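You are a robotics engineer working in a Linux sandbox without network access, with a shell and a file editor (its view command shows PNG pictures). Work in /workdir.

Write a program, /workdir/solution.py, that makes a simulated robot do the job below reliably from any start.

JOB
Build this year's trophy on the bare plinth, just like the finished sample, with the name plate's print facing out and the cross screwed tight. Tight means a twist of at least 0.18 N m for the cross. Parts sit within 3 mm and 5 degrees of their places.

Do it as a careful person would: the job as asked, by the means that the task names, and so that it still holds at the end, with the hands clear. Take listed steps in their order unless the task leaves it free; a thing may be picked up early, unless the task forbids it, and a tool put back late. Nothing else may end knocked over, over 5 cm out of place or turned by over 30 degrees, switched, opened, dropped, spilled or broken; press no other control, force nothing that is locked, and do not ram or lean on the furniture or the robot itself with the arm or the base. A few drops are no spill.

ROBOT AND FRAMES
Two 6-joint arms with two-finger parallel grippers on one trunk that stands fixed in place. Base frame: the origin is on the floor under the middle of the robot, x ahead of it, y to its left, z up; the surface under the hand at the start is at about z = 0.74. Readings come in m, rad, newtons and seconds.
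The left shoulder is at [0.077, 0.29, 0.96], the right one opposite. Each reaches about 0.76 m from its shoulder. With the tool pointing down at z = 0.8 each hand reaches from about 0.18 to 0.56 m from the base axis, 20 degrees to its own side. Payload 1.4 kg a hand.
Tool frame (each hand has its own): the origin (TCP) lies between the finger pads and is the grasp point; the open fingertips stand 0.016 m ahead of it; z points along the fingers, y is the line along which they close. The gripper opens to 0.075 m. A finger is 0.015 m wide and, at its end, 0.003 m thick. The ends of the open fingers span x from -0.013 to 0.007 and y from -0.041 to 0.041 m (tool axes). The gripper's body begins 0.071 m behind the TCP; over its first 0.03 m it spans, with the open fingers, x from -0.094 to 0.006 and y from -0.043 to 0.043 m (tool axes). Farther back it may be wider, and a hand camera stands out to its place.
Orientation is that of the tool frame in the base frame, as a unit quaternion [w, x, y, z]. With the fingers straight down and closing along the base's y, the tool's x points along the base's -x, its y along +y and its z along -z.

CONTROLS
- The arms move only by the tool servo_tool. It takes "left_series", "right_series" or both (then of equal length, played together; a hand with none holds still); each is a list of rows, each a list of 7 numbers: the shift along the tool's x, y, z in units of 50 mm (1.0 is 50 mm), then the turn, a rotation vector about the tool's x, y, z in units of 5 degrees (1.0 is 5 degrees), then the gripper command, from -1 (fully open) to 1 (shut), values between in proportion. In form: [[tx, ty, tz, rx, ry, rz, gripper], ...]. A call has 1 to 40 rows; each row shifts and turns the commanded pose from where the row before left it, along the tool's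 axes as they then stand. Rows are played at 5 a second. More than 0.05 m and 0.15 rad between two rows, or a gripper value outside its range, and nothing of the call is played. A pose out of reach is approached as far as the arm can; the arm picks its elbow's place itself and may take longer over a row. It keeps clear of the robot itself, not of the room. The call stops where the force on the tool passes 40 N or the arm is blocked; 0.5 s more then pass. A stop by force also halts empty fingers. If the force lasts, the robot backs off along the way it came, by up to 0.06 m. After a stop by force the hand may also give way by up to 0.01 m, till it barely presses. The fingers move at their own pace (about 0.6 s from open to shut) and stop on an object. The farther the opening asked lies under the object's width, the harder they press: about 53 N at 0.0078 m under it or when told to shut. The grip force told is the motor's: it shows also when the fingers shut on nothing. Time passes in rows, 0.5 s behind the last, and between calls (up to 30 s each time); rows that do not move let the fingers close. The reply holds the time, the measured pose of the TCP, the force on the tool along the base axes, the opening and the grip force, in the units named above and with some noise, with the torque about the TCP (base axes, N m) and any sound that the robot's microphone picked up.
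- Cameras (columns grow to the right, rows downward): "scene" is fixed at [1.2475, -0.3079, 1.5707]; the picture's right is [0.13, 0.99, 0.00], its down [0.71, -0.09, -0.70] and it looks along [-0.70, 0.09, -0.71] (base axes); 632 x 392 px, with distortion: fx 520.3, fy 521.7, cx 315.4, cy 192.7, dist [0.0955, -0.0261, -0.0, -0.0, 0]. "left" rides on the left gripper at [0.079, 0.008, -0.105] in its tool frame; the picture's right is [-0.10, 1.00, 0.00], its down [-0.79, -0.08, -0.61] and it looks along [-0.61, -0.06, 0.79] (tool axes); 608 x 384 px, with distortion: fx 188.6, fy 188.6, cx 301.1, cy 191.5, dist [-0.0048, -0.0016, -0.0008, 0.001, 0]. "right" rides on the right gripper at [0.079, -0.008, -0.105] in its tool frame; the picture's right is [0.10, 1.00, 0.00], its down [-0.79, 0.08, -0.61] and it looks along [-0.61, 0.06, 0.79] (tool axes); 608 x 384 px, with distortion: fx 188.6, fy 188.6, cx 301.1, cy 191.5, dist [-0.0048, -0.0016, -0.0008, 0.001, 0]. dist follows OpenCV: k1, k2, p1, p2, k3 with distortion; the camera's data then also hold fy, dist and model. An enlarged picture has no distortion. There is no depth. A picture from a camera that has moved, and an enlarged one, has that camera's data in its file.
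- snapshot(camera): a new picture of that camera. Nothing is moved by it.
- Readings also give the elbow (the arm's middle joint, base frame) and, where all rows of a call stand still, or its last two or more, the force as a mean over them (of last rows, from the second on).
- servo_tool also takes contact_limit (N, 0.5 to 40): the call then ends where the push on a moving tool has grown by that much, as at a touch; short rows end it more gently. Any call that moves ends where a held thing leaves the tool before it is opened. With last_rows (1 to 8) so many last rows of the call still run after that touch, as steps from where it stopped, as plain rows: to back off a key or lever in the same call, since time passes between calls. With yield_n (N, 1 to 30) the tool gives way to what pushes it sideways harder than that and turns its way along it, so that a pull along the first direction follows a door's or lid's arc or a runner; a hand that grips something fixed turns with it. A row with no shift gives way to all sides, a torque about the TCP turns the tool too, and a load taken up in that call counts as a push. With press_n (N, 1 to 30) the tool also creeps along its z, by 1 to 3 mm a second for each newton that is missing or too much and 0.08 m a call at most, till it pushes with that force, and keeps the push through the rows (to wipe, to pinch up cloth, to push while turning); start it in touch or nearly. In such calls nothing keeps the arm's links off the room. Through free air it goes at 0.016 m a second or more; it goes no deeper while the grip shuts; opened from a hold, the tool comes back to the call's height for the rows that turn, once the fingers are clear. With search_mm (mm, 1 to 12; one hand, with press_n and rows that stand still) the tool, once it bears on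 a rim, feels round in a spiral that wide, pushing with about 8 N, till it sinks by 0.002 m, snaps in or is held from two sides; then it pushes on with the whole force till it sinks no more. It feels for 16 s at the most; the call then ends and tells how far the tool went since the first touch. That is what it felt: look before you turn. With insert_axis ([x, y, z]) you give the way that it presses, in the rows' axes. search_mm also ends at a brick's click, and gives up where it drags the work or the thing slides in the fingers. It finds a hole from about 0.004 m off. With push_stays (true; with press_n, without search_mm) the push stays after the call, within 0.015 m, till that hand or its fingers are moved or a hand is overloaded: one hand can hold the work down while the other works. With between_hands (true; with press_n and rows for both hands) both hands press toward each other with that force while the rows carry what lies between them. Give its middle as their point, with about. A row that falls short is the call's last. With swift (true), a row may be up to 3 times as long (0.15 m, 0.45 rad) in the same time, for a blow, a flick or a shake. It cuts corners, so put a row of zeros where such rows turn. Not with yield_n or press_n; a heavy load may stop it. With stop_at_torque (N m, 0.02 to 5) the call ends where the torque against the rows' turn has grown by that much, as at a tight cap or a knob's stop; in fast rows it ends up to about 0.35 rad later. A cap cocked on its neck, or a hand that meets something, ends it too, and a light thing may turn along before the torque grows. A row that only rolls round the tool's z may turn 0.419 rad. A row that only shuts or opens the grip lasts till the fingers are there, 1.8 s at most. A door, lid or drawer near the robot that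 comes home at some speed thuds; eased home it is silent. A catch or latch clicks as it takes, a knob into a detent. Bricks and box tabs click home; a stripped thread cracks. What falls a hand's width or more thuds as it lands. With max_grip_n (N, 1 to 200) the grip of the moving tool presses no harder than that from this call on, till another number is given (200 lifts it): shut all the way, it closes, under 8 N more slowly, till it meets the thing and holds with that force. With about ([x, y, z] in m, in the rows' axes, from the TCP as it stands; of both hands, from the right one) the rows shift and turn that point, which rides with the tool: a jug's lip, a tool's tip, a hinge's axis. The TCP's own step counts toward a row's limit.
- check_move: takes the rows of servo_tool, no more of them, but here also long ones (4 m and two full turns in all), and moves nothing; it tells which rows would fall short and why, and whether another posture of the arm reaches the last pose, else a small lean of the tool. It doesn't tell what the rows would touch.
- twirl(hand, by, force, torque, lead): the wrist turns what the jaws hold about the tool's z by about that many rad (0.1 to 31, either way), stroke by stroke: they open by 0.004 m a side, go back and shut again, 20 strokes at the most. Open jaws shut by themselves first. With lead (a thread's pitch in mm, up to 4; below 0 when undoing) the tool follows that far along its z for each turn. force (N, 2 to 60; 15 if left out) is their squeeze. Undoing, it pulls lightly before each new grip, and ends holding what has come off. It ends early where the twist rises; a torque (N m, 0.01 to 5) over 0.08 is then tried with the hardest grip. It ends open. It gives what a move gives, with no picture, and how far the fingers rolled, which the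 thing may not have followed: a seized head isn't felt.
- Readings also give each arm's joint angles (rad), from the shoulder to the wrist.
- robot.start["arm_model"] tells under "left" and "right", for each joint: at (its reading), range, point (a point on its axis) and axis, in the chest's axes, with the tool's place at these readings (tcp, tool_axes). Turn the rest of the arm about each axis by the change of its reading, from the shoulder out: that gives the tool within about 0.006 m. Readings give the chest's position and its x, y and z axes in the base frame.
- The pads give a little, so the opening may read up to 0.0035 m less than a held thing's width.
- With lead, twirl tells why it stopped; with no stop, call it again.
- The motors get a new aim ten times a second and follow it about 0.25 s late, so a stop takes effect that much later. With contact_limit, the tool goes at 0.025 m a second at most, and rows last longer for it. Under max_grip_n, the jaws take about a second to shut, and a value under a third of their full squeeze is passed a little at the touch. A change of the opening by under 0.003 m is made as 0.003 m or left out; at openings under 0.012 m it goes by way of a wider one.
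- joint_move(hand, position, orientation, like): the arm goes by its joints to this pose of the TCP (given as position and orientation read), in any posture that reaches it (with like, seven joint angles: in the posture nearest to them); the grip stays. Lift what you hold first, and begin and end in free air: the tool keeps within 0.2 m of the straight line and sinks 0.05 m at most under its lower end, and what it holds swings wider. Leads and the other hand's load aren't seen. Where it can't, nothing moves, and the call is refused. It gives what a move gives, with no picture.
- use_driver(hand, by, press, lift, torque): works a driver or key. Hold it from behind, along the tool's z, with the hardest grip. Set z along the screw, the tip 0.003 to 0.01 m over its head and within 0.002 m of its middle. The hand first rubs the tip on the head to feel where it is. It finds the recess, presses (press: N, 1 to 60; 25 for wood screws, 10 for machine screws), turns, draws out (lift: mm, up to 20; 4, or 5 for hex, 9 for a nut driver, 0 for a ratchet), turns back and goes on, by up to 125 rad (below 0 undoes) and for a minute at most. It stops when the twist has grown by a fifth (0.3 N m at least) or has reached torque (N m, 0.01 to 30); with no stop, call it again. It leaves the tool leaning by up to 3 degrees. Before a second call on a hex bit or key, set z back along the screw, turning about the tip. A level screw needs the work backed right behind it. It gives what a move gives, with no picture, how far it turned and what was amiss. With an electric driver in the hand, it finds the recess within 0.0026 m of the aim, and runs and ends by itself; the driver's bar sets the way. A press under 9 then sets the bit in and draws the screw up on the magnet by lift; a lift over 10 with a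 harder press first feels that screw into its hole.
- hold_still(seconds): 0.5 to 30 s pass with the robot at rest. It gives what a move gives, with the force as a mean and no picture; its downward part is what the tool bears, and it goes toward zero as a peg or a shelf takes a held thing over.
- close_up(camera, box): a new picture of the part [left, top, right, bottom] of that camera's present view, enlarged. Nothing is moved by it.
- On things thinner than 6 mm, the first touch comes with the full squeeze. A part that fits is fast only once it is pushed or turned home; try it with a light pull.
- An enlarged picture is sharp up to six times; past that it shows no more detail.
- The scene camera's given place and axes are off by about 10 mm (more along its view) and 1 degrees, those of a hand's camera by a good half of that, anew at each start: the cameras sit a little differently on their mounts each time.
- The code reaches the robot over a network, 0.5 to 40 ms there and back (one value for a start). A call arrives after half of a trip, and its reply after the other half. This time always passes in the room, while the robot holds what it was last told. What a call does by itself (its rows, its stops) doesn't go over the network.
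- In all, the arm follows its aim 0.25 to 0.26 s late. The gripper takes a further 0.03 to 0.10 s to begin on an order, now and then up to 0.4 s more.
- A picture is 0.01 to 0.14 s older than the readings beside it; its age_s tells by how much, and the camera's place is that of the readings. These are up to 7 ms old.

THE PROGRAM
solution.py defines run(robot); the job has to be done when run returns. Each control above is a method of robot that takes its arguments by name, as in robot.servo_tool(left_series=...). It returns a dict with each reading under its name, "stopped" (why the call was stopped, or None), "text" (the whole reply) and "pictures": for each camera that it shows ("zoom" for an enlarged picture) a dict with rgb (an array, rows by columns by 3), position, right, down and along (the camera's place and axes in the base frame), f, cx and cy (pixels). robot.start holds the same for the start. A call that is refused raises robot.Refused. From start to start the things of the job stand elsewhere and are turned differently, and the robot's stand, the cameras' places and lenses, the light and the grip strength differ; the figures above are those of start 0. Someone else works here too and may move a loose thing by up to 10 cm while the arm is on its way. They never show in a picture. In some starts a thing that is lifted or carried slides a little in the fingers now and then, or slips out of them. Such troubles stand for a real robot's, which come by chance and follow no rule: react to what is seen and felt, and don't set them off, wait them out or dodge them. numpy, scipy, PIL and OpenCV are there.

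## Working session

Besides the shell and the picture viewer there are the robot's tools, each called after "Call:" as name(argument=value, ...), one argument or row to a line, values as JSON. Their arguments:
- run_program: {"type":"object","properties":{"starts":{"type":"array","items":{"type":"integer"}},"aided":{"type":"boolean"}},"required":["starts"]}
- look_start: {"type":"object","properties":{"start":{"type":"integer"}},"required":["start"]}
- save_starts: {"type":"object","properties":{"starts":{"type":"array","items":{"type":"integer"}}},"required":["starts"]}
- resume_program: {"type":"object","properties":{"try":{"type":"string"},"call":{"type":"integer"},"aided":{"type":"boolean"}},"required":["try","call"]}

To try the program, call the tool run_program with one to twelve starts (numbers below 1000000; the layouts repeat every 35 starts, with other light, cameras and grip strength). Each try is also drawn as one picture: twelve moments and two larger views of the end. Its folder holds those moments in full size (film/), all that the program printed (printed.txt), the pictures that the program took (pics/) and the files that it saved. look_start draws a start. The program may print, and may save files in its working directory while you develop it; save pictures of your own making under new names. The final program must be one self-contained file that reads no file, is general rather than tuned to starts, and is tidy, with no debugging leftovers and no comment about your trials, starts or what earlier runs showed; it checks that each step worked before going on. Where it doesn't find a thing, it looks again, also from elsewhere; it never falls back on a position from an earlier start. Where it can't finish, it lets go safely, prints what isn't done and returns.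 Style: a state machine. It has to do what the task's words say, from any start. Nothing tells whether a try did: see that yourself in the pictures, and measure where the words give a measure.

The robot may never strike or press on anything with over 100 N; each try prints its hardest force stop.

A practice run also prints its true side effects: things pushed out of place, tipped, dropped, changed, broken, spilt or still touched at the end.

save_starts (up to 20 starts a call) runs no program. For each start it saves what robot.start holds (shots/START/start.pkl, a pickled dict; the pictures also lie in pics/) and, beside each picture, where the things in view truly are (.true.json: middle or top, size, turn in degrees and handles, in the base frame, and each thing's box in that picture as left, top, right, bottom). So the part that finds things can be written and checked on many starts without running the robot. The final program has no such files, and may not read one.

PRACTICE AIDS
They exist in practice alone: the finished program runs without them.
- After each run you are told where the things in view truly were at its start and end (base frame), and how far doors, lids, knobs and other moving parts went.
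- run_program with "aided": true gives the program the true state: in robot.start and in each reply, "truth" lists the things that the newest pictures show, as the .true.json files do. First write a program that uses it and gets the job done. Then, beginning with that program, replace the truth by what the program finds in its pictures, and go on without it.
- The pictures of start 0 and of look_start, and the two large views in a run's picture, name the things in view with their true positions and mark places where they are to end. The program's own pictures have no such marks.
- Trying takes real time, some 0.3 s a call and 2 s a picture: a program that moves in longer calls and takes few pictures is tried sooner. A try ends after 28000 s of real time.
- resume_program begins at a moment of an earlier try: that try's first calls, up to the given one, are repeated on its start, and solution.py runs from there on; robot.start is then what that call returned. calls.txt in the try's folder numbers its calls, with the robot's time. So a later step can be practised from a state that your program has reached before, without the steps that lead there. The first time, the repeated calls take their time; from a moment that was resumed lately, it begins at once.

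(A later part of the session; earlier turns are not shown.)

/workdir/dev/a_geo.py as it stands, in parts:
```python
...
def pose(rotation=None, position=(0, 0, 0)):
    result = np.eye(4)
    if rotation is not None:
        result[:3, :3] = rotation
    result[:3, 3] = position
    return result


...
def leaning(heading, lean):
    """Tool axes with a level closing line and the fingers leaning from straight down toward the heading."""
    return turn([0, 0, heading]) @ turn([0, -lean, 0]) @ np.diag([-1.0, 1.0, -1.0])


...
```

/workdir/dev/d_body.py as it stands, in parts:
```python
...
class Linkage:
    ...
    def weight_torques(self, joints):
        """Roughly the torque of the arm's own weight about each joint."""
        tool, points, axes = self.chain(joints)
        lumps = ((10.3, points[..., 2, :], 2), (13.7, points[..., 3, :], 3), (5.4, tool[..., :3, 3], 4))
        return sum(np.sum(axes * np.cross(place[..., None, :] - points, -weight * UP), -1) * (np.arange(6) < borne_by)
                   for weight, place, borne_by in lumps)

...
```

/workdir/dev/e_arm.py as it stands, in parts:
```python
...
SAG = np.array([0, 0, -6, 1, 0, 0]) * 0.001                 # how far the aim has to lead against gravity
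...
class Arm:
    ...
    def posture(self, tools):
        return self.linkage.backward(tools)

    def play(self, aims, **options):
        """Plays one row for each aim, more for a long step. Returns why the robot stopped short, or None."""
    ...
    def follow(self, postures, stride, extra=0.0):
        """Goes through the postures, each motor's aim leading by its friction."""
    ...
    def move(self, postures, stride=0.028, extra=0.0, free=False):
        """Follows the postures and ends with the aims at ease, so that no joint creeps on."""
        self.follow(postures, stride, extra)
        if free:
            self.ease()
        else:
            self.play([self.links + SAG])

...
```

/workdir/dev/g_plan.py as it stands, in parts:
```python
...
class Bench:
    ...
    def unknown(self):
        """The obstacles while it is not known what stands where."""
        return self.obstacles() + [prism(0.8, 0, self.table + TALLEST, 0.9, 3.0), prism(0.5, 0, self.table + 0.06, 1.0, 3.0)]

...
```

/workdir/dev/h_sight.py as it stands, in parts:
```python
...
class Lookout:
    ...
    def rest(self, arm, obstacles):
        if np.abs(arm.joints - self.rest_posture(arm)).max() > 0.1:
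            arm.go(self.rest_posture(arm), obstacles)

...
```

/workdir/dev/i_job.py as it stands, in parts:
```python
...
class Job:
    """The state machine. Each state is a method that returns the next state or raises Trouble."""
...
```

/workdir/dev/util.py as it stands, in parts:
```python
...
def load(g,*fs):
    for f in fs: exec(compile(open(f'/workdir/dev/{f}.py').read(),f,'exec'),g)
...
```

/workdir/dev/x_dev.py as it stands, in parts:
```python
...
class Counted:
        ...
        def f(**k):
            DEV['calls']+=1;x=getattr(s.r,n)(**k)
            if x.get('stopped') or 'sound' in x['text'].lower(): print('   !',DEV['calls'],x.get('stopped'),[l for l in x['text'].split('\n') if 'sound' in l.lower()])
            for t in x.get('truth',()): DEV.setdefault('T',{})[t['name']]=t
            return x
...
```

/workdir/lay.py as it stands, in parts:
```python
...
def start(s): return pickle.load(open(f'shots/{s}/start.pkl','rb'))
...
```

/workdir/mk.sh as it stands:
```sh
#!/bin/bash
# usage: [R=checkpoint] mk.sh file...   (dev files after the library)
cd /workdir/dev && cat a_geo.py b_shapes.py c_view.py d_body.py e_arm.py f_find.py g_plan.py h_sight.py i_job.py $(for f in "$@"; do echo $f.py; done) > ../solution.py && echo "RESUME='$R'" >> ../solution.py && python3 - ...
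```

```bash
cd /workdir && cat dev/h_sight.py dev/b_shapes.py
```

```text
# ---------------------------------------------------------------- looking about

def around(obstacle, height):
    """A ring of points a little outside an obstacle."""
    return circle(np.hypot(*obstacle[3:5]) + obstacle[6] + 0.01, height, 8) + [*obstacle[:2], 0]


def well_inside(shown):
    """The places of the grid that are shown together with their four neighbours."""
    return shown & (~shown @ (cdist(GRID, GRID) < 0.05) == 0)


class Lookout:
    """Finds out where the hands and the things truly are."""

    def __init__(self, arms, bench):
        self.arms, self.bench = arms, bench
        self.random = np.random.default_rng(1)

    def rest_posture(self, arm, variant=0):
        sign = np.sign(arm.linkage.base[1])
        heading, lean, x, y = ((-0.15, 0.35, 0.26, 0.31), (-0.5, 0.45, 0.29, 0.22), (0.1, 0.15, 0.25, 0.27))[variant % 3]
        return arm.posture(pose(leaning(sign * heading, lean), (x, sign * y, self.bench.table + 0.32)))

    def rest(self, arm, obstacles):
        if np.abs(arm.joints - self.rest_posture(arm)).max() > 0.1:
            arm.go(self.rest_posture(arm), obstacles)

    def viewpoints(self, arm, obstacles, low, high, count, towards=None):
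        """Random postures that are clear of the obstacles, with the TCP between two corners."""
        places = self.random.uniform(low, high, (count, 3))
        aims = places - arm.linkage.base if towards is None else towards - places
        headings = np.arctan2(aims[:, 1], aims[:, 0]) + self.random.uniform(-0.8, 0.8, count)
        leans = self.random.uniform(*((-0.3, 0.6) if towards is None else (0, 1.1)), count)
        postures = arm.posture(np.array([pose(leaning(*angles), place) for place, *angles in zip(places, headings, leans)]))
        postures = postures[arm.linkage.slack(postures) > 0.12]
        return postures[arm.clearance(postures, obstacles) > 0.03]

    def high_viewpoints(self, arm, count, towards=None):
        """Viewpoints on the arm's own side that are safe whatever stands on the table."""
        near, far = np.sort(np.sign(arm.linkage.base[1]) * np.array([-0.1, 0.42]))
        return self.viewpoints(arm, self.bench.unknown(), (0.2, near, self.bench.table + 0.2),
                               (0.55, far, self.bench.table + 0.38), count, towards)

    def measure_hand(self, arm, calibration):
        for variant in range(3):
            arm.go(self.rest_posture(arm, variant), self.bench.unknown())
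            view = arm.look(apply(arm.tool, block((7,), (-45, 45), (16, -20))))
            fit = fit_fingers(view, arm.opening, arm.mount)
            note('fingers',fit.support,fit.error,twist(inverse(arm.mount)@inverse(fit.frame))/MM)
            if fit.support > 0.8:
                return calibration.add_fingers(arm, fit)
        raise Trouble("the %s fingers were not found in their camera's picture" % arm.side)

    def find_plinth(self):
        """Searches for the plinth that is being built on. Returns the arm that sees it, and its fit."""
        bench = self.bench
        for variant in (1, 2, 0):
            for arm in self.arms:
                arm.go(self.rest_posture(arm, variant), bench.unknown())
                for place in dark_blocks(arm.look(), bench.table)[:3]:
                    if bench.sample is None or np.linalg.norm(place - bench.sample[:3, 3]) > 0.05:
                        fit = first_plinth_fit(arm.look(place + PLINTH_POINTS, 1.8), place, bench.built)
                        if fit:
                            return arm, fit
        raise Trouble("the plinth was not found")

    def calibrate(self):
        """Looks at the plinth from many postures to learn how each arm's readings are off."""
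        bench, obstacles = self.bench, self.bench.unknown()
        for arm in self.arms:
            self.rest(arm, obstacles)
        calibration = Calibration(self.arms, bench.table)
        for arm in self.arms:
            self.measure_hand(arm, calibration)
        calibration.add_plinth(*self.find_plinth())
        for arm in self.arms:
            self.rest(arm.other, obstacles)
            used, points = [arm.joints], apply(calibration.plinth, PLINTH_POINTS)
            postures = self.high_viewpoints(arm, 3000, points.mean(0))
            postures = postures[arm.sees(postures, points).all(1)]
            while calibration.agreeing(arm) < 7:
                if len(used) > 14 or not len(postures):
                    raise Trouble("the sightings of the plinth disagree")
                apart = np.linalg.norm(postures[:, None] - used, axis=2).min(1)
                used.append(postures[np.argsort(apart)[int(len(apart) * (0.5 if len(used) < 2 else 0.95))]])
                arm.go(used[-1], obstacles)
                doubt = 1 / (1 + calibration.agreeing(arm))
                view = arm.look(apply(calibration.plinth, PLINTH_POINTS), 1.25 + 0.7 * doubt)
                fit = fit_plinth(view, inverse(arm.camera) @ calibration.plinth, 0.015 * doubt, 0.04 * doubt)
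                note(arm.side,fit.support,twist(inverse(calibration.plinth)@arm.camera@fit.frame)/MM)
                if fit.support > 0.85:
                    calibration.add_plinth(arm, fit)
        bench.plinth = calibration.plinth
        bench.table = bench.plinth[2, 3] - PLINTH_HEIGHT
        note('cal',calibration.values/MM,*[np.linalg.norm(calibration.sighting_misses(a),axis=1) for a in self.arms])

    def find_sample(self, arm, view):
        bench = self.bench
        for place in dark_blocks(view, bench.table):
            if np.linalg.norm(place - bench.plinth[:3, 3]) > 0.1:
                close = arm.look(np.vstack([place + PLINTH_POINTS, place + 0.2 * UP]), 1.4)
                fit = first_plinth_fit(close, place, list(SHAPES))
                if fit:
                    return self.upright(arm.camera, fit.frame)
        return None

    def upright(self, camera, frame):
        """A plinth's pose on the table, from its pose in a camera's frame."""
        seen = camera @ frame
        return standing(*seen[:2, 3], self.bench.table + PLINTH_HEIGHT, bearing(seen[:3, 0]))

    @staticmethod
    def legible(eyes, points):
        """For each eye and point on the table: is the view near and steep enough to tell what lies there?"""
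        return np.sum((points - eyes) ** 2, -1) < 0.75 * (eyes - points)[..., 2]

    def in_view(self, arm, points, obstacles):
        return arm.sees(arm.joints, points, obstacles)[0] & self.legible(arm.camera[:3, 3], points)

    def scan(self, arm):
        """Brings the bench up to date with all that one wide picture shows. Returns the places of unexplained things."""
        bench, view, into = self.bench, arm.look(), inverse(arm.camera)
        if bench.sample is None:
            bench.sample = self.find_sample(arm, view)
        tall, eye = bench.trophies(), arm.camera[:3, 3]
        shown = self.in_view(arm, bench.grid, tall)
        columns, rows = view.project(apply(into, bench.grid[shown])).T.astype(int)
        bench.bare[shown] |= view.maps["table"][rows.clip(0, view.height - 1), columns.clip(0, view.width - 1)] > 0.8
        known, confirmed, leads = np.zeros((view.height, view.width), bool), [], []

        def zone_of(pieces, frame):
            distance = np.linalg.norm(apply(frame, pieces[0]).mean(0) - eye)
            return grown(silhouette(view, pieces, into @ frame), int(view.focal * 0.005 / distance) + 1)

        filled = view.maps["yellow"] + view.maps["white"] > 0.5
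        bench.clutter = [thing for thing in bench.clutter if not self.in_view(arm, around(thing, bench.table), tall).all()
                         or filled[zone_of([around(thing, bench.table)], np.eye(4))].mean() > 0.03]
        for name, frame in list(bench.loose.items()):
            shape, zone = AT_REST[name], zone_of(AT_REST[name].pieces, frame)
            if not self.in_view(arm, apply(frame, shape.corners), bench.things([name])).all():
                known |= zone
            elif view.maps[shape.material][zone].sum() > 0.4 * silhouette(view, shape.pieces, into @ frame).sum():
                known |= zone
                confirmed.append(name)
            else:
                note('gone',name)
                del bench.loose[name]
        for patch in patches(view, 12):
            place = view.on_plane(centroid(patch), bench.table + 0.008)
            rim = grown(patch, 3) & ~grown(patch, 1)
            if (known[patch].mean() < 0.3 and view.maps["table"][rim].mean() > 0.3 and self.legible(eye, place)
                    and unblocked(eye[None], place[None], tall, 0.003)[0] and not self.examine(arm, view, patch, confirmed)):
                leads.append(place)
        return leads

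    def examine(self, arm, view, patch, confirmed):
        """Takes a close look at an unexplained patch, and enters it as one of the job's things (True) or as clutter."""
        bench = self.bench
        edge = np.argwhere(grown(patch, 2) & ~grown(patch, 1))[:, ::-1]
        spread = np.array([view.on_plane(pixel, bench.table) for pixel in edge])
        middle = view.on_plane(centroid(patch), bench.table)
        if arm.sees(arm.joints, spread, bench.trophies()).mean() < 0.5 or np.ptp(spread, axis=0).max() > 0.2:
            return False
        close = arm.look(spread, 1.6)
        pixel = close.project(apply(inverse(arm.camera), middle))
        near = sorted(patches(close, 0.3 * patch.sum()), key=lambda other: np.linalg.norm(centroid(other) - pixel))
        names = [name for name in AT_REST if name not in confirmed + bench.built and (name != "holder" or bench.holder_empty)]
        covers = arm.finger_covers() + bench.covers(arm.camera, None, middle + 0.03 * unit(arm.camera[:3, 3] - middle))
        found = identify(close, near[0], bench.table, names, covers) if near else None
        if found:
            bench.enter(*found)
            confirmed.append(found[0])
            return True
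        sight = middle - arm.camera[:3, 3]
        depth = np.ptp(spread @ level(bearing(sight)))
        height = min(depth * -sight[2] / np.hypot(*sight[:2]), np.ptp(spread, axis=0).max())
        bench.add_clutter(footprint(spread + height * UP))
        note('clutter',footprint(spread + height * UP))
        return False

    def survey(self, wanted, hint=None):
        """Looks over the table from fresh viewpoints until the wanted things are found.

        With a hint it looks near that place first; without one it goes on until little is left unseen.
        """
        bench = self.bench
        reach = np.min([np.linalg.norm(GRID - arm.linkage.base[:2], axis=1) for arm in self.arms], 0)
        worth, doubt = 1.0 * (reach < 0.74) * (np.abs(GRID[:, 1]) < 0.62), np.full(len(GRID), 6.0)
        if hint is not None:
            worth *= 1 + 30 * (np.linalg.norm(GRID - hint[:2], axis=1) < 0.14)
        for arm in self.arms:
            self.rest(arm, bench.obstacles())
        choices = []
        for arm in self.arms:
            postures = self.high_viewpoints(arm, 1200)[:200]
            eyes = (arm.linkage.forward(postures) @ arm.mount)[:, None, :3, 3]
            shown = self.legible(eyes, bench.grid) & arm.sees(postures, bench.grid, alone=True)
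            choices += [(arm, *choice) for choice in zip(postures, well_inside(shown))]
        for _ in range(14):
            arm, posture, expected = choices.pop(int(np.argmax([worth @ choice[2] for choice in choices])))
            found = all(name in bench.loose for name in wanted)
            if found and (hint is not None or bench.sample is not None and worth @ expected < 25):
                break
            self.rest(arm.other, bench.unknown())
            arm.go(posture, bench.unknown())
            leads = self.scan(arm)
            note('survey',arm.side,arm.camera[:3,3],worth@expected,len(bench.loose),np.array(leads)[:,:2].tolist() if leads else '')
            worth *= np.where(well_inside(self.in_view(arm, bench.grid, bench.trophies())), 0.05, np.where(expected, 0.5, 1))
            for lead in leads:
                near = np.linalg.norm(GRID - lead[:2], axis=1) < 0.04
                worth[near], doubt[near] = doubt[near], doubt[near] / 3

    def measure(self, arm, name, frame, shift, tilt=0.01, border=1.5):
        """A thing's pose as this arm now sees it, or None if it is not near the given pose."""
        shape = (AT_REST if name in self.bench.loose else SHAPES)[name]
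        view = arm.look(apply(frame, shape.corners + np.sign(shape.corners - shape.middle) * shift), border)
        covers = arm.finger_covers() + self.bench.covers(arm.camera, name, frame[:3, 3])
        fit = fit_thing(view, shape, inverse(arm.camera) @ frame, shift, tilt, covers)
        note('measure',name,fit.support,share(view,shape.material,shape.pieces,fit.frame),(twist(inverse(frame)@arm.camera@fit.frame)/MM).round(1),fit=(shape.pieces,fit.frame))
        return arm.camera @ fit.frame if fit.support > 0.55 else None

    def watch_rod(self, watcher, carrier, postures):
        """Puts the watcher where it sees the rod from the carrier's side. Returns the plinth's pose in its camera."""
        bench = self.bench
        tip = apply(bench.plinth, ROD_LENGTH * UP)
        points = np.vstack([apply(bench.plinth, PLINTH_POINTS), tip - 0.02 * UP, tip + circle(0.025, 0.02, 6)])
        choices = self.viewpoints(watcher, bench.obstacles(), tip + [-0.25, -0.3, -0.02], tip + [0.1, 0.3, 0.15], 6000, tip)
        choices = choices[watcher.sees(choices, points, alone=True).all(1) & watcher.sees(choices, points[:-6]).all(1)]
        choices = choices[watcher.apart(choices, carrier, postures) > 0.035]
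        if not len(choices):
            raise Trouble("the %s arm finds no place to watch the rod from" % watcher.side)
        sights = tip - (watcher.linkage.forward(choices) @ watcher.mount)[:, :3, 3]
        lengths, heading = np.linalg.norm(sights, axis=1), heading_of(carrier.linkage.forward(postures[0]))
        costs = (np.abs(np.abs(wrap(np.arctan2(sights[:, 1], sights[:, 0]) - heading)) - np.pi / 2) * 3
                 + np.abs(np.arcsin(-sights[:, 2] / lengths) - 20 * DEG) * 3 + lengths * 8)
        note('watch',len(choices),costs.min(),sights[np.argmin(costs)],heading/DEG)
        watcher.go(choices[np.argmin(costs)], bench.obstacles())
        return self.measure_plinth(watcher)

    def measure_plinth(self, arm):
        bench = self.bench
        view = arm.look(apply(bench.plinth, PLINTH_POINTS), 1.3)
        fit = fit_plinth(view, inverse(arm.camera) @ bench.plinth, 0.006, 0.015, arm.finger_covers(), bench.built)
        note('plinth',fit.support,twist(inverse(bench.plinth)@arm.camera@fit.frame)/MM,fit=(PLINTH_FACE,fit.frame))
        if fit.support < 0.6:
            raise Trouble("the plinth is not where it was")
        return fit.frame

# ---------------------------------------------------------------- the things, in mm

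class Shape:
    """A thing's convex pieces in its own frame, with z along its upright axis and the origin at its foot."""

    def __init__(self, pieces, material, details=()):
        self.pieces, self.material, self.details = pieces, material, list(details)
        self.points = np.vstack(pieces)
        low, high = self.points.min(0), self.points.max(0)
        self.corners = block(*np.c_[low, high] / MM)
        self.middle, self.radius, self.height = (low + high) / 2, high[0], high[2]


class TurnedPart(Shape):
    """A part with a hole for the rod. It is pinched from a height upward, where its side is straight."""

    def __init__(self, material, pinch, profile):
        super().__init__(lathe(profile), material, [circle(4.3, profile[-1][1]) * MM])
        self.pinch = pinch * MM
        self.width = 2 * max(radius for radius, height in profile if height >= pinch) * MM


def ring(radius):
    return TurnedPart("brass", 2.5, [(radius - 1.5, 0), (radius, 1), (radius, 9), (radius - 1.5, 10)])


def bevelled(xs, ys, zs, by=0.45):
    inner = [(low + by, high - by) for low, high in (xs, ys, zs)]
    return np.vstack([block(xs, inner[1], inner[2]), block(inner[0], ys, inner[2]), block(inner[0], inner[1], zs)])


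STACK = {
    "round foot": TurnedPart("white", 2.5, [(27.5, 0), (29, 1), (29, 9), (25.5, 9), (25.5, 13), (24, 14)]),
    "large ring": ring(23),
    "cone": TurnedPart("white", 18, [(20, 0), (20, 3), (18.3, 7), (16.55, 11), (15.4, 15), (14.5, 19), (14.5, 26)]),
    "medium ring": ring(17),
    "stem": TurnedPart("white", 23, [(13, 0), (12.55, 3), (11.4, 9), (10.5, 15), (9.85, 21), (9.5, 27), (9.55, 34)]),
    "small ring": ring(12),
    "collar": TurnedPart("white", 3, [(15, 0), (18, 2), (18, 10), (10, 13)]),
    "neck": TurnedPart("brass", 5, [(8.5, 0), (8.5, 15)]),
    "crown": TurnedPart("white", 13, [(11.55, 0), (12.55, 4), (14, 9), (17.5, 16), (17.5, 24), (14.5, 27), (8, 31)]),
}
CROSS = Shape(lathe([(9, 0), (9, 10), (6.8, 11.5)]) + [bevelled((-4.85, 4.85), (-4.9, 4.9), (9, 39.85)),
                                                        bevelled((-14.85, 14.85), (-4.85, 4.85), (21.1, 30.85))], "brass")
PLATE = Shape([bevelled((-1.5, 1.5), (-35, 35), (0, 34), 0.2)], "brass")        # its print faces along -x
PLATE_TOP = bevelled((-1.5, 1.5), (-35, 35), (9, 34), 0.2)                      # what a slot leaves in view
SHAPES = {"name plate": PLATE, **STACK, "cross": CROSS}                         # in the order of the work
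HOLDER = block((-18, 18), (-45, 45), (-3, 9))
AT_REST = {**SHAPES, "name plate": Shape([HOLDER, PLATE_TOP], "yellow", [PLATE_TOP]), "holder": Shape([HOLDER], "yellow")}

# The plinth's frame: origin on its top face at the rod, x away from the slot.
PLINTH_HEIGHT, ROD_LENGTH, ROD_RADIUS, SLOT_X = 30 * MM, 169 * MM, 3.77 * MM, -60.17 * MM
PLINTH_BLOCK = [block((-73, 57), (-60, 60), (-29, 0))]
PLINTH_FACE = [np.vstack([block((-72.4, 56.4), (-59.4, 59.4), (0,)), block((-73, 57), (-60, 60), (-0.43,))])]
SLOT_RIM = [block((-64.77, -55.56), (-38.17, 38.17), (0, 0.01))]
SLOT = [block((-62.29, -58.05), (-35.9, 35.9), (0, 0.01))]
ROD = lathe([(3.77, 0), (3.77, 163)])
ROD_TIP = lathe([(3.86, 163), (3.86, 166.5), (3.1, 168.9)])
PLINTH_POINTS = block((-73, -8, 57), (-60, 0, 60), (0,))
STACK_HEIGHTS = dict(zip(STACK, np.cumsum([0.0] + [part.height for part in STACK.values()])))
SLOT_DEPTH = 9 * MM
CROSS_SEAT = 162 * MM       # height of the screwed-on cross above the plinth
THREAD_PITCH = 1.25 * MM
CROSS_TILT = 98 * DEG       # the cross lies on the rim of its foot and on its top


def goal_on_plinth(name):
    if name == "name plate":
        return pose(None, (SLOT_X, 0, -SLOT_DEPTH))
    return pose(None, (0, 0, CROSS_SEAT if name == "cross" else STACK_HEIGHTS[name]))


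def placed(name):
    """A thing's pieces in their place on the plinth."""
    return [apply(goal_on_plinth(name), piece) for piece in SHAPES[name].pieces]


def resting(shape, rotation):
    """The pose in which a turned shape touches a level plane, with its middle over the origin."""
    return pose(rotation, -np.r_[rotation[:2] @ shape.middle, np.min(shape.points @ rotation[2])])


def rests(name):
    """The poses in which a thing may lie at the origin of a level plane."""
    if name in STACK:
        rotations = [np.eye(3)]
    elif name == "cross":
        rotations = [turn(yaw * UP) @ turn([CROSS_TILT, 0, 0]) for yaw in np.arange(0, 360, 12) * DEG]
    else:
        rotations = [turn(yaw * UP) for yaw in np.arange(-90, 90, 10) * DEG]
    return [resting(AT_REST[name], rotation) for rotation in rotations]


FINGER_SECTIONS = [(16, -4.1, 2.8), (1.8, -16.8, 5.25), (-11.3, -24.6, 7.55), (-35, -38.3, 17.3), (-71, -60, 30)]


def fingers(opening):
    """Convex pieces of both fingers in the tool's frame, from sections of (z, least x, thickness)."""
    half = opening / MM / 2
    return [np.vstack([block((low, 7), (side * half, side * (half + thick)), (z,)) for z, low, thick in pair])
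            for pair in zip(FINGER_SECTIONS, FINGER_SECTIONS[1:]) for side in (-1, 1)]
```

```bash
cd /workdir && cat > dev/e21.py <<'EOF'
def main(robot):
    J=Job(robot);rng=np.random.default_rng(int(robot.start['left_position'][0]*1e4));LOG=[]
    for A in J.arms: J.lookout.rest(A,J.bench.unknown())
    for A in J.arms:
        s=np.sign(A.linkage.base[1])
        for k,(x,y,z,h,l) in enumerate(((.42,.25,.96,-.4,.8),(.55,.27,.96,-.2,.9),(.38,.25,.84,0,.65))):
            q=A.posture(pose(leaning(s*h,l),(x,s*y,z)))
            A.move([q],free=True)
            for i in range(36):
                step=rng.choice([-1,1],6)*rng.choice([.0015,.003,.005,.008,.014],6)*(rng.random(6)<(.5 if i%3 else 1))
                step=np.where(np.abs(A.joints+step-q)>.025,-step,step)
                r=dict(side=A.side,k=k,step=step,m0=A.motors.copy(),l0=A.links.copy(),a0=A.aim.copy(),tq=A.linkage.weight_torques(A.joints))
                A.follow([A.joints+step],.01);r.update(a1=A.aim.copy(),m1=A.motors.copy(),l1=A.links.copy())
                A.play([A.links+SAG]);r.update(a2=A.aim.copy(),m2=A.motors.copy(),l2=A.links.copy())
                LOG.append(r)
        J.lookout.rest(A,[])
    pickle.dump(LOG,open('log.pkl','wb'))
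EOF
./mk.sh x_dev e21 && grep -n "settle" runs/034_start*/printed.txt | cut -c1-150 | sed 's/  */ /g' | awk -F: '{print $1":"$3}' | sed 's/runs.034_//; s/.printed.txt//' | head -70
```

```text
start0:191[50] settle -1
start0:216[51] settle -1
start0:223[52] settle 3
start0:246[53] settle 11
start0:271[54] settle -1
start0:301[56] settle -1
start0:324[57] settle 11
start0:349[58] settle -1
start0:374[59] settle -1
start0:399[60] settle -1
start0:459[71] settle [-0.63 -0.9 -5.87] 7
start0:485[73] settle [-0.77 -0.15 0.92] -1
start0:501[75] settle [-1.32 -0.66 0.74] 7
start1:146[47] settle 8
start1:163[48] settle 8
start1:188[49] settle -1
start1:201[50] settle 6
start1:214[51] settle 6
start1:234[53] settle 7
start1:259[54] settle -1
start1:284[55] settle -1
start1:301[56] settle 8
start1:326[57] settle -1
start1:356[59] settle -1
start1:399[71] settle [ 1.08 0.79 -6.97] 3
start1:417[73] settle [-0.37 -0.57 0.34] 8
start1:483[86] settle [7.54 4.24 1.92] -1
start1:509[88] settle [0.21 1.16 2.23] -1
start1:571[101] settle [-0.8 -0.54 -9.27] -1
start1:631[114] settle [ 1.65 1.69 -5.96] 11
start1:693[127] settle [ 0.63 0.64 -8.32] -1
start1:757[140] settle [ 1.08 1.55 -6.32] -1
start1:769[142] settle [ 0.4 -0.79 0.55] 5
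start1:825[155] settle [-4.51 4.05 -6.56] 5
start1:875[168] settle [-1.48 -1.62 -9.29] 4
start1:881[170] settle [0.65 0.36 0.82] 2
start1:947[183] settle [-0.66 0.26 -6.16] 3
start1:957[185] settle [-0.53 0.61 -0.81] 4
start1:1053[208] settle [ 4.23 0.58 -1.75] -1
start1:1077[210] settle [ 0.34 -0.39 5.3 ] 11
start1:1146[224] settle [ 2.19 0.99 -0.65] -1
start1:1172[226] settle [ 0.28 -0.4 4.76] -1
start1:1198[228] settle [ 1.45 -0.74 0.39] -1
start1:1214[230] settle [-0.73 0.69 -0.01] 7
start1:1232[232] settle [-0.43 -1.01 0.48] 8
start1:1246[234] settle [-0.39 -1.56 1.55] 6
start1:1272[236] settle [-0.67 -0.68 -0.07] -1
start12:165[48] settle 10
start12:190[49] settle -1
start12:211[50] settle 10
start12:226[51] settle 7
start12:251[52] settle -1
start12:265[54] settle 4
start12:290[55] settle -1
start12:315[56] settle -1
start12:340[57] settle -1
start12:365[58] settle -1
start12:423[72] settle [-2.42 -0.6 -6.99] 6
start12:487[85] settle [5.06 5.36 2.04] -1
start12:532[92] settle [2.77 4.92 2.26] -1
start12:552[94] settle [2.34 2.01 3.73] 9
start12:578[96] settle [0.69 1.58 0.85] -1
start12:682[117] settle [3.31 6.09 1.55] 11
start9:147[44] settle -1
start9:172[45] settle -1
start9:197[46] settle -1
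start9:210[47] settle 6
start9:233[48] settle 11
start9:293[59] settle [ 0.19 1.76 -2.19] -1
start9:305[61] settle [-0.27 -0.39 3.29] 5
```

Call:
run_program(
  starts=[0,1,9,12,3,4],
)

```text
start 0: the program ran to its end; ended at 354 s after 452 calls; force stops 0; side effects: none; picture: runs/035_start0/film.png
truly, at the start (base frame, m): round foot middle [0.448, -0.371, 0.747], turned 161.0 degrees; large ring middle [0.664, 0.072, 0.745], turned 93.0 degrees; cone middle [0.407, 0.161, 0.753], turned 31.0 degrees; medium ring middle [0.462, -0.129, 0.745], turned 49.0 degrees; stem middle [0.577, -0.161, 0.757], turned 103.0 degrees; small ring middle [0.506, 0.206, 0.745], turned 122.0 degrees; collar middle [0.516, 0.111, 0.747], turned -33.0 degrees; neck middle [0.677, 0.006, 0.747], turned 152.0 degrees; crown middle [0.401, 0.229, 0.756], turned -101.0 degrees; name plate middle [0.57, -0.271, 0.76], turned -93.0 degrees; cross middle [0.34, 0.019, 0.748], turned 64.0 degrees; plate holder middle [0.57, -0.271, 0.746], turned -93.0 degrees; bare plinth middle [0.52, -0.01, 0.84], turned -90.0 degrees
truly, at the end (base frame, m): round foot middle [0.448, -0.371, 0.747], turned 161.0 degrees; large ring middle [0.664, 0.072, 0.745], turned 93.0 degrees; cone middle [0.407, 0.161, 0.753], turned 31.0 degrees; medium ring middle [0.462, -0.129, 0.745], turned 49.0 degrees; stem middle [0.577, -0.161, 0.757], turned 103.0 degrees; small ring middle [0.506, 0.206, 0.745], turned 122.0 degrees; collar middle [0.516, 0.111, 0.747], turned -33.0 degrees; neck middle [0.677, 0.006, 0.747], turned 152.0 degrees; crown middle [0.401, 0.229, 0.756], turned -101.0 degrees; name plate middle [0.57, -0.271, 0.76], turned -93.0 degrees; cross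 middle [0.34, 0.019, 0.748], turned 64.0 degrees; plate holder middle [0.57, -0.271, 0.746], turned -93.0 degrees
real time 175

start 1: the program ran to its end; ended at 354 s after 452 calls; force stops 0; side effects: none; picture: runs/035_start1/film.png
truly, at the start (base frame, m): round foot middle [0.336, -0.229, 0.747], turned 10.0 degrees; large ring middle [0.239, -0.11, 0.745], turned -56.0 degrees; cone middle [0.274, 0.227, 0.753], turned 137.0 degrees; medium ring middle [0.553, -0.033, 0.745], turned 83.0 degrees; stem middle [0.251, 0.115, 0.757], turned 72.0 degrees; small ring middle [0.399, 0.208, 0.745], turned -176.0 degrees; collar middle [0.532, 0.142, 0.747], turned 3.0 degrees; neck middle [0.449, -0.253, 0.747], turned -14.0 degrees; crown middle [0.468, 0.121, 0.756], turned 98.0 degrees; name plate middle [0.534, -0.293, 0.76], turned -98.0 degrees; cross middle [0.262, -0.228, 0.748], turned 128.0 degrees; bare plinth middle [0.37, -0.01, 0.84], turned -90.0 degrees; plate holder middle [0.534, -0.293, 0.746], turned -98.0 degrees; sample sign middle [0.603, 0.28, 0.76], turned -90.0 degrees; finished trophy middle [0.676, 0.052, 0.857], turned -122.0 degrees
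truly, at the end (base frame, m): round foot middle [0.336, -0.229, 0.747], turned 10.0 degrees; large ring middle [0.239, -0.11, 0.745], turned -56.0 degrees; cone middle [0.274, 0.227, 0.753], turned 137.0 degrees; medium ring middle [0.553, -0.033, 0.745], turned 83.0 degrees; stem middle [0.251, 0.115, 0.757], turned 72.0 degrees; small ring middle [0.399, 0.208, 0.745], turned -176.0 degrees; collar middle [0.532, 0.142, 0.747], turned 3.0 degrees; neck middle [0.449, -0.253, 0.747], turned -14.0 degrees; crown middle [0.468, 0.121, 0.756], turned 98.0 degrees; name plate middle [0.534, -0.293, 0.76], turned -98.0 degrees; cross middle [0.262, -0.228, 0.748], turned 128.0 degrees; plate holder middle [0.534, -0.293, 0.746], turned -98.0 degrees; bare plinth middle [0.37, -0.01, 0.84], turned -90.0 degrees
real time 181

start 9: the program ran to its end; ended at 360 s after 452 calls; force stops 0; side effects: none; picture: runs/035_start9/film.png
truly, at the start (base frame, m): round foot middle [0.42, -0.374, 0.747], turned 60.0 degrees; large ring middle [0.394, 0.187, 0.745], turned 98.0 degrees; cone middle [0.635, 0.214, 0.753], turned -137.0 degrees; medium ring middle [0.452, -0.216, 0.745], turned 100.0 degrees; stem middle [0.565, -0.32, 0.757], turned -58.0 degrees; small ring middle [0.497, 0.18, 0.745], turned 136.0 degrees; collar middle [0.419, 0.028, 0.747], turned -165.0 degrees; neck middle [0.718, -0.257, 0.747], turned -28.0 degrees; crown middle [0.608, 0.284, 0.756], turned 14.0 degrees; name plate middle [0.551, -0.194, 0.76], turned -99.0 degrees; cross middle [0.554, -0.401, 0.748], turned 165.0 degrees
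truly, at the end (base frame, m): round foot middle [0.42, -0.374, 0.747], turned 60.0 degrees; large ring middle [0.394, 0.187, 0.745], turned 98.0 degrees; cone middle [0.635, 0.214, 0.753], turned -137.0 degrees; medium ring middle [0.452, -0.216, 0.745], turned 100.0 degrees; stem middle [0.565, -0.32, 0.757], turned -58.0 degrees; small ring middle [0.497, 0.18, 0.745], turned 136.0 degrees; collar middle [0.419, 0.028, 0.747], turned -165.0 degrees; neck middle [0.718, -0.257, 0.747], turned -28.0 degrees; crown middle [0.608, 0.284, 0.756], turned 14.0 degrees; name plate middle [0.551, -0.194, 0.76], turned -99.0 degrees; cross middle [0.554, -0.401, 0.748], turned 165.0 degrees; plate holder middle [0.551, -0.194, 0.746], turned -99.0 degrees
real time 183

start 12: the program ran to its end; ended at 354 s after 452 calls; force stops 0; side effects: none; picture: runs/035_start12/film.png
truly, at the start (base frame, m): round foot middle [0.328, -0.244, 0.747], turned 104.0 degrees; large ring middle [0.431, -0.047, 0.745], turned 84.0 degrees; cone middle [0.303, 0.209, 0.753], turned -66.0 degrees; medium ring middle [0.366, -0.141, 0.745], turned -37.0 degrees; stem middle [0.561, -0.151, 0.757], turned -152.0 degrees; small ring middle [0.298, 0.135, 0.745], turned -9.0 degrees; collar middle [0.391, 0.263, 0.747], turned 57.0 degrees; neck middle [0.262, -0.153, 0.747], turned -3.0 degrees; crown middle [0.52, 0.343, 0.756], turned -102.0 degrees; name plate middle [0.434, -0.233, 0.76], turned -80.0 degrees; cross middle [0.58, -0.065, 0.748], turned -155.0 degrees; bare plinth middle [0.47, 0.09, 0.84], turned -90.0 degrees; plate holder middle [0.434, -0.233, 0.746], turned -80.0 degrees; finished trophy middle [0.672, 0.215, 0.857], turned -66.0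 degrees; sample sign middle [0.702, 0.38, 0.76], turned -90.0 degrees
truly, at the end (base frame, m): round foot middle [0.328, -0.244, 0.747], turned 104.0 degrees; large ring middle [0.431, -0.047, 0.745], turned 84.0 degrees; cone middle [0.303, 0.209, 0.753], turned -66.0 degrees; medium ring middle [0.366, -0.141, 0.745], turned -37.0 degrees; stem middle [0.561, -0.151, 0.757], turned -152.0 degrees; small ring middle [0.298, 0.135, 0.745], turned -9.0 degrees; collar middle [0.391, 0.263, 0.747], turned 57.0 degrees; neck middle [0.262, -0.153, 0.747], turned -3.0 degrees; crown middle [0.52, 0.343, 0.756], turned -102.0 degrees; name plate middle [0.434, -0.233, 0.76], turned -80.0 degrees; cross middle [0.58, -0.065, 0.748], turned -155.0 degrees; plate holder middle [0.434, -0.233, 0.746], turned -80.0 degrees; bare plinth middle [0.47, 0.09, 0.84], turned -90.0 degrees
real time 183

start 3: the program ran to its end; ended at 357 s after 452 calls; force stops 0; side effects: none; picture: runs/035_start3/film.png
truly, at the start (base frame, m): round foot middle [0.679, -0.369, 0.747], turned -142.0 degrees; large ring middle [0.3, -0.337, 0.745], turned 138.0 degrees; cone middle [0.543, 0.169, 0.753], turned 39.0 degrees; medium ring middle [0.305, -0.269, 0.745], turned -83.0 degrees; stem middle [0.429, -0.418, 0.757], turned -99.0 degrees; small ring middle [0.248, -0.052, 0.745], turned -149.0 degrees; collar middle [0.546, -0.146, 0.747], turned -91.0 degrees; neck middle [0.506, -0.304, 0.747], turned 35.0 degrees; crown middle [0.332, 0.046, 0.756], turned -146.0 degrees; name plate middle [0.486, -0.44, 0.76], turned -93.0 degrees; cross middle [0.433, -0.246, 0.748], turned -143.0 degrees; bare plinth middle [0.42, -0.11, 0.84], turned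 -90.0 degrees; plate holder middle [0.486, -0.44, 0.746], turned -93.0 degrees; finished trophy middle [0.668, -0.036, 0.857], turned -93.0 degrees
truly, at the end (base frame, m): round foot middle [0.679, -0.369, 0.747], turned -142.0 degrees; large ring middle [0.3, -0.337, 0.745], turned 138.0 degrees; cone middle [0.543, 0.169, 0.753], turned 39.0 degrees; medium ring middle [0.305, -0.269, 0.745], turned -83.0 degrees; stem middle [0.429, -0.418, 0.757], turned -99.0 degrees; small ring middle [0.248, -0.052, 0.745], turned -149.0 degrees; collar middle [0.546, -0.146, 0.747], turned -91.0 degrees; neck middle [0.506, -0.304, 0.747], turned 35.0 degrees; crown middle [0.332, 0.046, 0.756], turned -146.0 degrees; name plate middle [0.486, -0.44, 0.76], turned -93.0 degrees; cross middle [0.433, -0.246, 0.748], turned -143.0 degrees; bare plinth middle [0.42, -0.11, 0.84], turned -90.0 degrees; plate holder middle [0.486, -0.44, 0.746], turned -93.0 degrees
real time 177

start 4: the program ran to its end; ended at 370 s after 452 calls; force stops 0; side effects: none; picture: runs/035_start4/film.png
truly, at the start (base frame, m): round foot middle [0.396, -0.16, 0.747], turned -97.0 degrees; large ring middle [0.274, 0.271, 0.745], turned 164.0 degrees; cone middle [0.3, 0.424, 0.753], turned 37.0 degrees; medium ring middle [0.301, -0.154, 0.745], turned 4.0 degrees; stem middle [0.526, 0.097, 0.757], turned -148.0 degrees; small ring middle [0.397, 0.203, 0.745], turned 39.0 degrees; collar middle [0.541, 0.364, 0.747], turned -100.0 degrees; neck middle [0.52, -0.005, 0.747], turned 110.0 degrees; crown middle [0.242, 0.127, 0.756], turned -50.0 degrees; name plate middle [0.536, -0.242, 0.76], turned -68.0 degrees; cross middle [0.609, 0.044, 0.748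], turned 62.0 degrees; bare plinth middle [0.42, 0.09, 0.84], turned -90.0 degrees; finished trophy middle [0.581, 0.211, 0.857], turned -105.0 degrees; plate holder middle [0.536, -0.242, 0.746], turned -68.0 degrees; sample sign middle [0.653, 0.38, 0.76], turned -90.0 degrees
truly, at the end (base frame, m): round foot middle [0.396, -0.16, 0.747], turned -97.0 degrees; large ring middle [0.274, 0.271, 0.745], turned 164.0 degrees; cone middle [0.3, 0.424, 0.753], turned 37.0 degrees; medium ring middle [0.301, -0.154, 0.745], turned 4.0 degrees; stem middle [0.526, 0.097, 0.757], turned -148.0 degrees; small ring middle [0.397, 0.203, 0.745], turned 39.0 degrees; collar middle [0.541, 0.364, 0.747], turned -100.0 degrees; neck middle [0.52, -0.005, 0.747], turned 110.0 degrees; crown middle [0.242, 0.127, 0.756], turned -50.0 degrees; name plate middle [0.536, -0.242, 0.76], turned -68.0 degrees; cross middle [0.609, 0.044, 0.748], turned 62.0 degrees; bare plinth middle [0.42, 0.09, 0.84], turned -90.0 degrees; plate holder middle [0.536, -0.242, 0.746], turned -68.0 degrees; finished trophy middle [0.581, 0.211, 0.857], turned -105.0 degrees
real time 185
```

```bash
cd /workdir && cat > dev/t42.py <<'EOF'
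import pickle,numpy as np
np.set_printoptions(precision=1,suppress=True,linewidth=220)
for s in (0,1,9,12,3,4):
    L=pickle.load(open(f'runs/035_start{s}/log.pkl','rb'))
    for side in ('left','right'):
        for k in range(3):
            R=[r for r in L if r['side']==side and r['k']==k]
            st=np.array([r['step'] for r in R]);e=np.array([r['a1']-r['m1'] for r in R])*1e3;dm=np.array([r['m1']-r['m0'] for r in R])*1e3
            out=''
            for j in range(6):
                for sg in (1,-1):
                    m=(np.sign(st[:,j])==sg)&(sg*dm[:,j]>2)
                    out+='%5.1f(%3.1f)'%(e[m,j].mean(),e[m,j].std()) if m.sum()>1 else '    -     '
                out+=' |'
            if s in(0,1,9) or k==0: print('%2d'%s,side[0],k,out,R[0]['tq'][1:3] if s==0 else '')
EOF
python3 dev/t42.py
```

```text
 0 l 0   5.0(2.9) -5.9(2.5) |  9.3(2.0)-13.5(3.0) | 16.5(1.9)-17.2(3.0) | 16.1(3.0)-15.4(3.2) | 10.0(2.6)-14.8(3.7) | 13.3(2.8)-13.5(1.6) | [4.3 5.4]
 0 l 1   4.6(0.9) -6.6(1.9) | 17.6(3.8)-24.5(2.0) |  9.1(2.6)-15.5(2.4) | 14.5(2.9)-14.0(3.3) |  9.2(2.9)-13.1(2.1) | 11.0(1.8)-13.3(2.3) | [7.5 5.5]
 0 l 2   5.7(2.3) -6.4(1.9) | 13.4(2.1)-15.0(2.1) |  8.7(4.1)-19.2(3.6) | 16.7(3.3)-14.1(3.5) | 11.1(3.0)-12.0(2.9) | 12.6(1.8)-12.9(3.0) | [4.4 4.2]
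 0 r 0   5.8(2.5) -6.6(2.3) | 13.0(3.0)-18.7(2.2) | 13.8(2.0)-16.1(2.5) | 15.1(2.6)-16.5(2.7) | 10.5(3.1)-12.3(3.4) | 13.1(2.5)-12.4(2.2) | [4.3 5.4]
 0 r 1   5.6(1.4) -5.3(1.9) | 18.4(2.2)-27.4(3.0) | 12.5(3.7)-15.7(4.0) | 19.4(3.8)-16.4(2.4) | 10.4(2.8)-12.0(2.3) | 11.3(2.2)-13.0(2.4) | [7.6 5.5]
 0 r 2   5.9(1.5) -7.3(3.1) | 12.8(3.9)-20.8(3.4) |  9.1(2.9)-17.7(1.7) | 14.1(2.7)-13.8(3.1) | 12.6(2.5)-11.6(3.2) | 11.7(2.2)-13.7(2.1) | [4.4 4.2]
 1 l 0   6.8(2.0) -5.0(2.3) | 11.4(1.9)-19.0(4.3) | 12.3(3.5)-11.3(2.9) | 15.3(2.0)-16.8(3.7) | 12.2(2.1)-14.9(2.1) | 12.2(2.6)-10.9(2.2) | 
 1 l 1   6.9(2.0) -5.7(1.9) | 17.8(1.1)-26.0(2.9) |  9.7(2.8)-19.9(1.5) | 13.8(4.3)-14.9(4.8) | 13.6(3.2)-12.3(2.5) | 10.4(2.6)-11.9(3.3) | 
 1 l 2   6.0(3.2) -6.2(2.8) | 14.5(1.7)-14.5(1.8) | 10.8(2.7)-16.8(3.4) | 10.3(3.4)-13.5(2.5) | 13.1(2.2)-12.7(2.4) |  9.4(1.3) -9.1(2.2) | 
 1 r 0   5.8(3.2) -5.5(2.1) |  9.1(3.4)-17.8(2.2) | 13.3(0.6)-18.2(0.6) | 15.2(3.3)-18.4(3.1) | 10.9(4.1)-12.5(2.9) | 11.9(2.1)-11.1(1.8) | 
 1 r 1   5.0(1.8) -5.5(1.5) | 17.0(1.9)-25.1(2.8) | 11.8(4.6)-16.1(5.8) | 16.0(4.6)-15.8(2.9) | 11.4(4.2)-11.4(2.9) | 11.4(1.9)-11.8(2.8) | 
 1 r 2   5.4(2.7) -5.4(2.9) | 13.1(2.2)-18.2(1.5) | 10.2(3.5)-13.6(3.2) | 16.2(2.2)-15.7(3.7) | 10.7(3.2)-10.1(2.7) | 13.1(3.1)-11.3(2.3) | 
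 9 l 0   6.3(1.4) -4.4(3.4) | 10.9(3.1)-17.5(4.1) | 13.8(2.9)-14.6(6.4) | 16.8(1.9)-18.5(4.3) | 12.6(3.4)-12.5(2.5) | 10.7(2.1) -8.7(1.9) | 
 9 l 1   5.1(1.4) -4.8(2.2) | 18.3(1.3)-24.9(2.3) |  9.8(1.9)-15.5(2.2) | 13.9(3.2)-15.1(5.1) | 10.3(1.4)-11.6(3.0) | 11.2(1.4)-10.7(1.6) | 
 9 l 2   7.0(2.9) -6.5(3.1) | 12.3(2.6)-17.8(2.4) | 11.0(3.6)-15.4(3.8) | 15.5(4.0)-16.1(2.7) | 14.6(2.1)-11.7(3.0) | 11.6(2.7)-10.3(2.2) | 
 9 r 0   7.1(2.5) -4.7(1.9) | 13.3(2.0)-17.9(3.0) | 10.6(3.1)-18.4(3.8) | 15.1(2.4)-18.0(4.4) | 10.2(2.5)-10.3(2.9) |  9.6(2.0) -8.2(3.3) | 
 9 r 1   4.3(2.9) -5.2(1.8) | 18.6(1.9)-25.2(2.1) | 12.6(2.1)-16.2(4.6) | 16.8(2.8)-18.5(1.7) | 10.7(2.8)-12.0(2.9) |  9.9(1.6)-10.7(1.9) | 
 9 r 2   4.9(1.8) -6.1(2.5) | 11.6(4.6)-16.7(2.3) | 10.6(3.4)-14.6(4.6) | 14.6(2.3)-16.4(3.0) | 10.1(2.9)-10.3(2.4) | 10.8(2.8)-11.0(2.8) | 
12 l 0   7.2(1.4) -6.5(2.2) | 12.9(3.3)-17.7(2.4) | 14.7(3.3)-19.0(3.5) | 15.6(3.6)-17.0(1.6) | 13.2(1.6)-14.1(2.1) | 11.2(2.4)-11.3(3.4) | 
12 r 0   4.4(2.7) -5.0(3.0) | 12.9(2.1)-18.0(1.7) |  9.3(2.0)-19.3(1.4) | 14.1(2.8)-18.2(2.6) |  8.8(2.6)-11.8(2.3) | 13.3(1.5)-12.3(2.2) | 
 3 l 0   5.8(1.3) -5.3(1.9) | 10.4(2.3)-13.4(1.2) | 12.2(1.1)-21.0(0.6) | 15.8(3.3)-18.2(2.3) | 10.6(2.6)-10.6(2.2) | 10.6(2.7) -9.8(2.5) | 
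 3 r 0   5.2(2.3) -7.5(2.5) | 12.2(3.5)-16.6(2.8) | 12.2(4.6)-22.7(4.1) | 16.1(3.1)-15.8(3.2) |  9.3(3.3)-14.4(3.0) | 10.8(2.2)-13.9(2.7) | 
 4 l 0   7.1(0.6) -6.3(1.4) | 11.4(2.1)-16.8(1.6) | 10.3(1.5)-17.2(3.0) | 14.5(3.3)-15.9(2.7) | 12.2(2.7)-11.1(1.4) | 11.9(1.7)-10.6(2.6) | 
 4 r 0   6.2(2.1) -4.4(1.9) | 14.1(2.1)-18.0(1.9) | 11.2(3.1)-17.5(2.8) | 14.9(2.9)-18.3(4.7) | 12.0(3.7)-12.2(3.6) |  9.9(2.2)-10.0(2.6) | 
```

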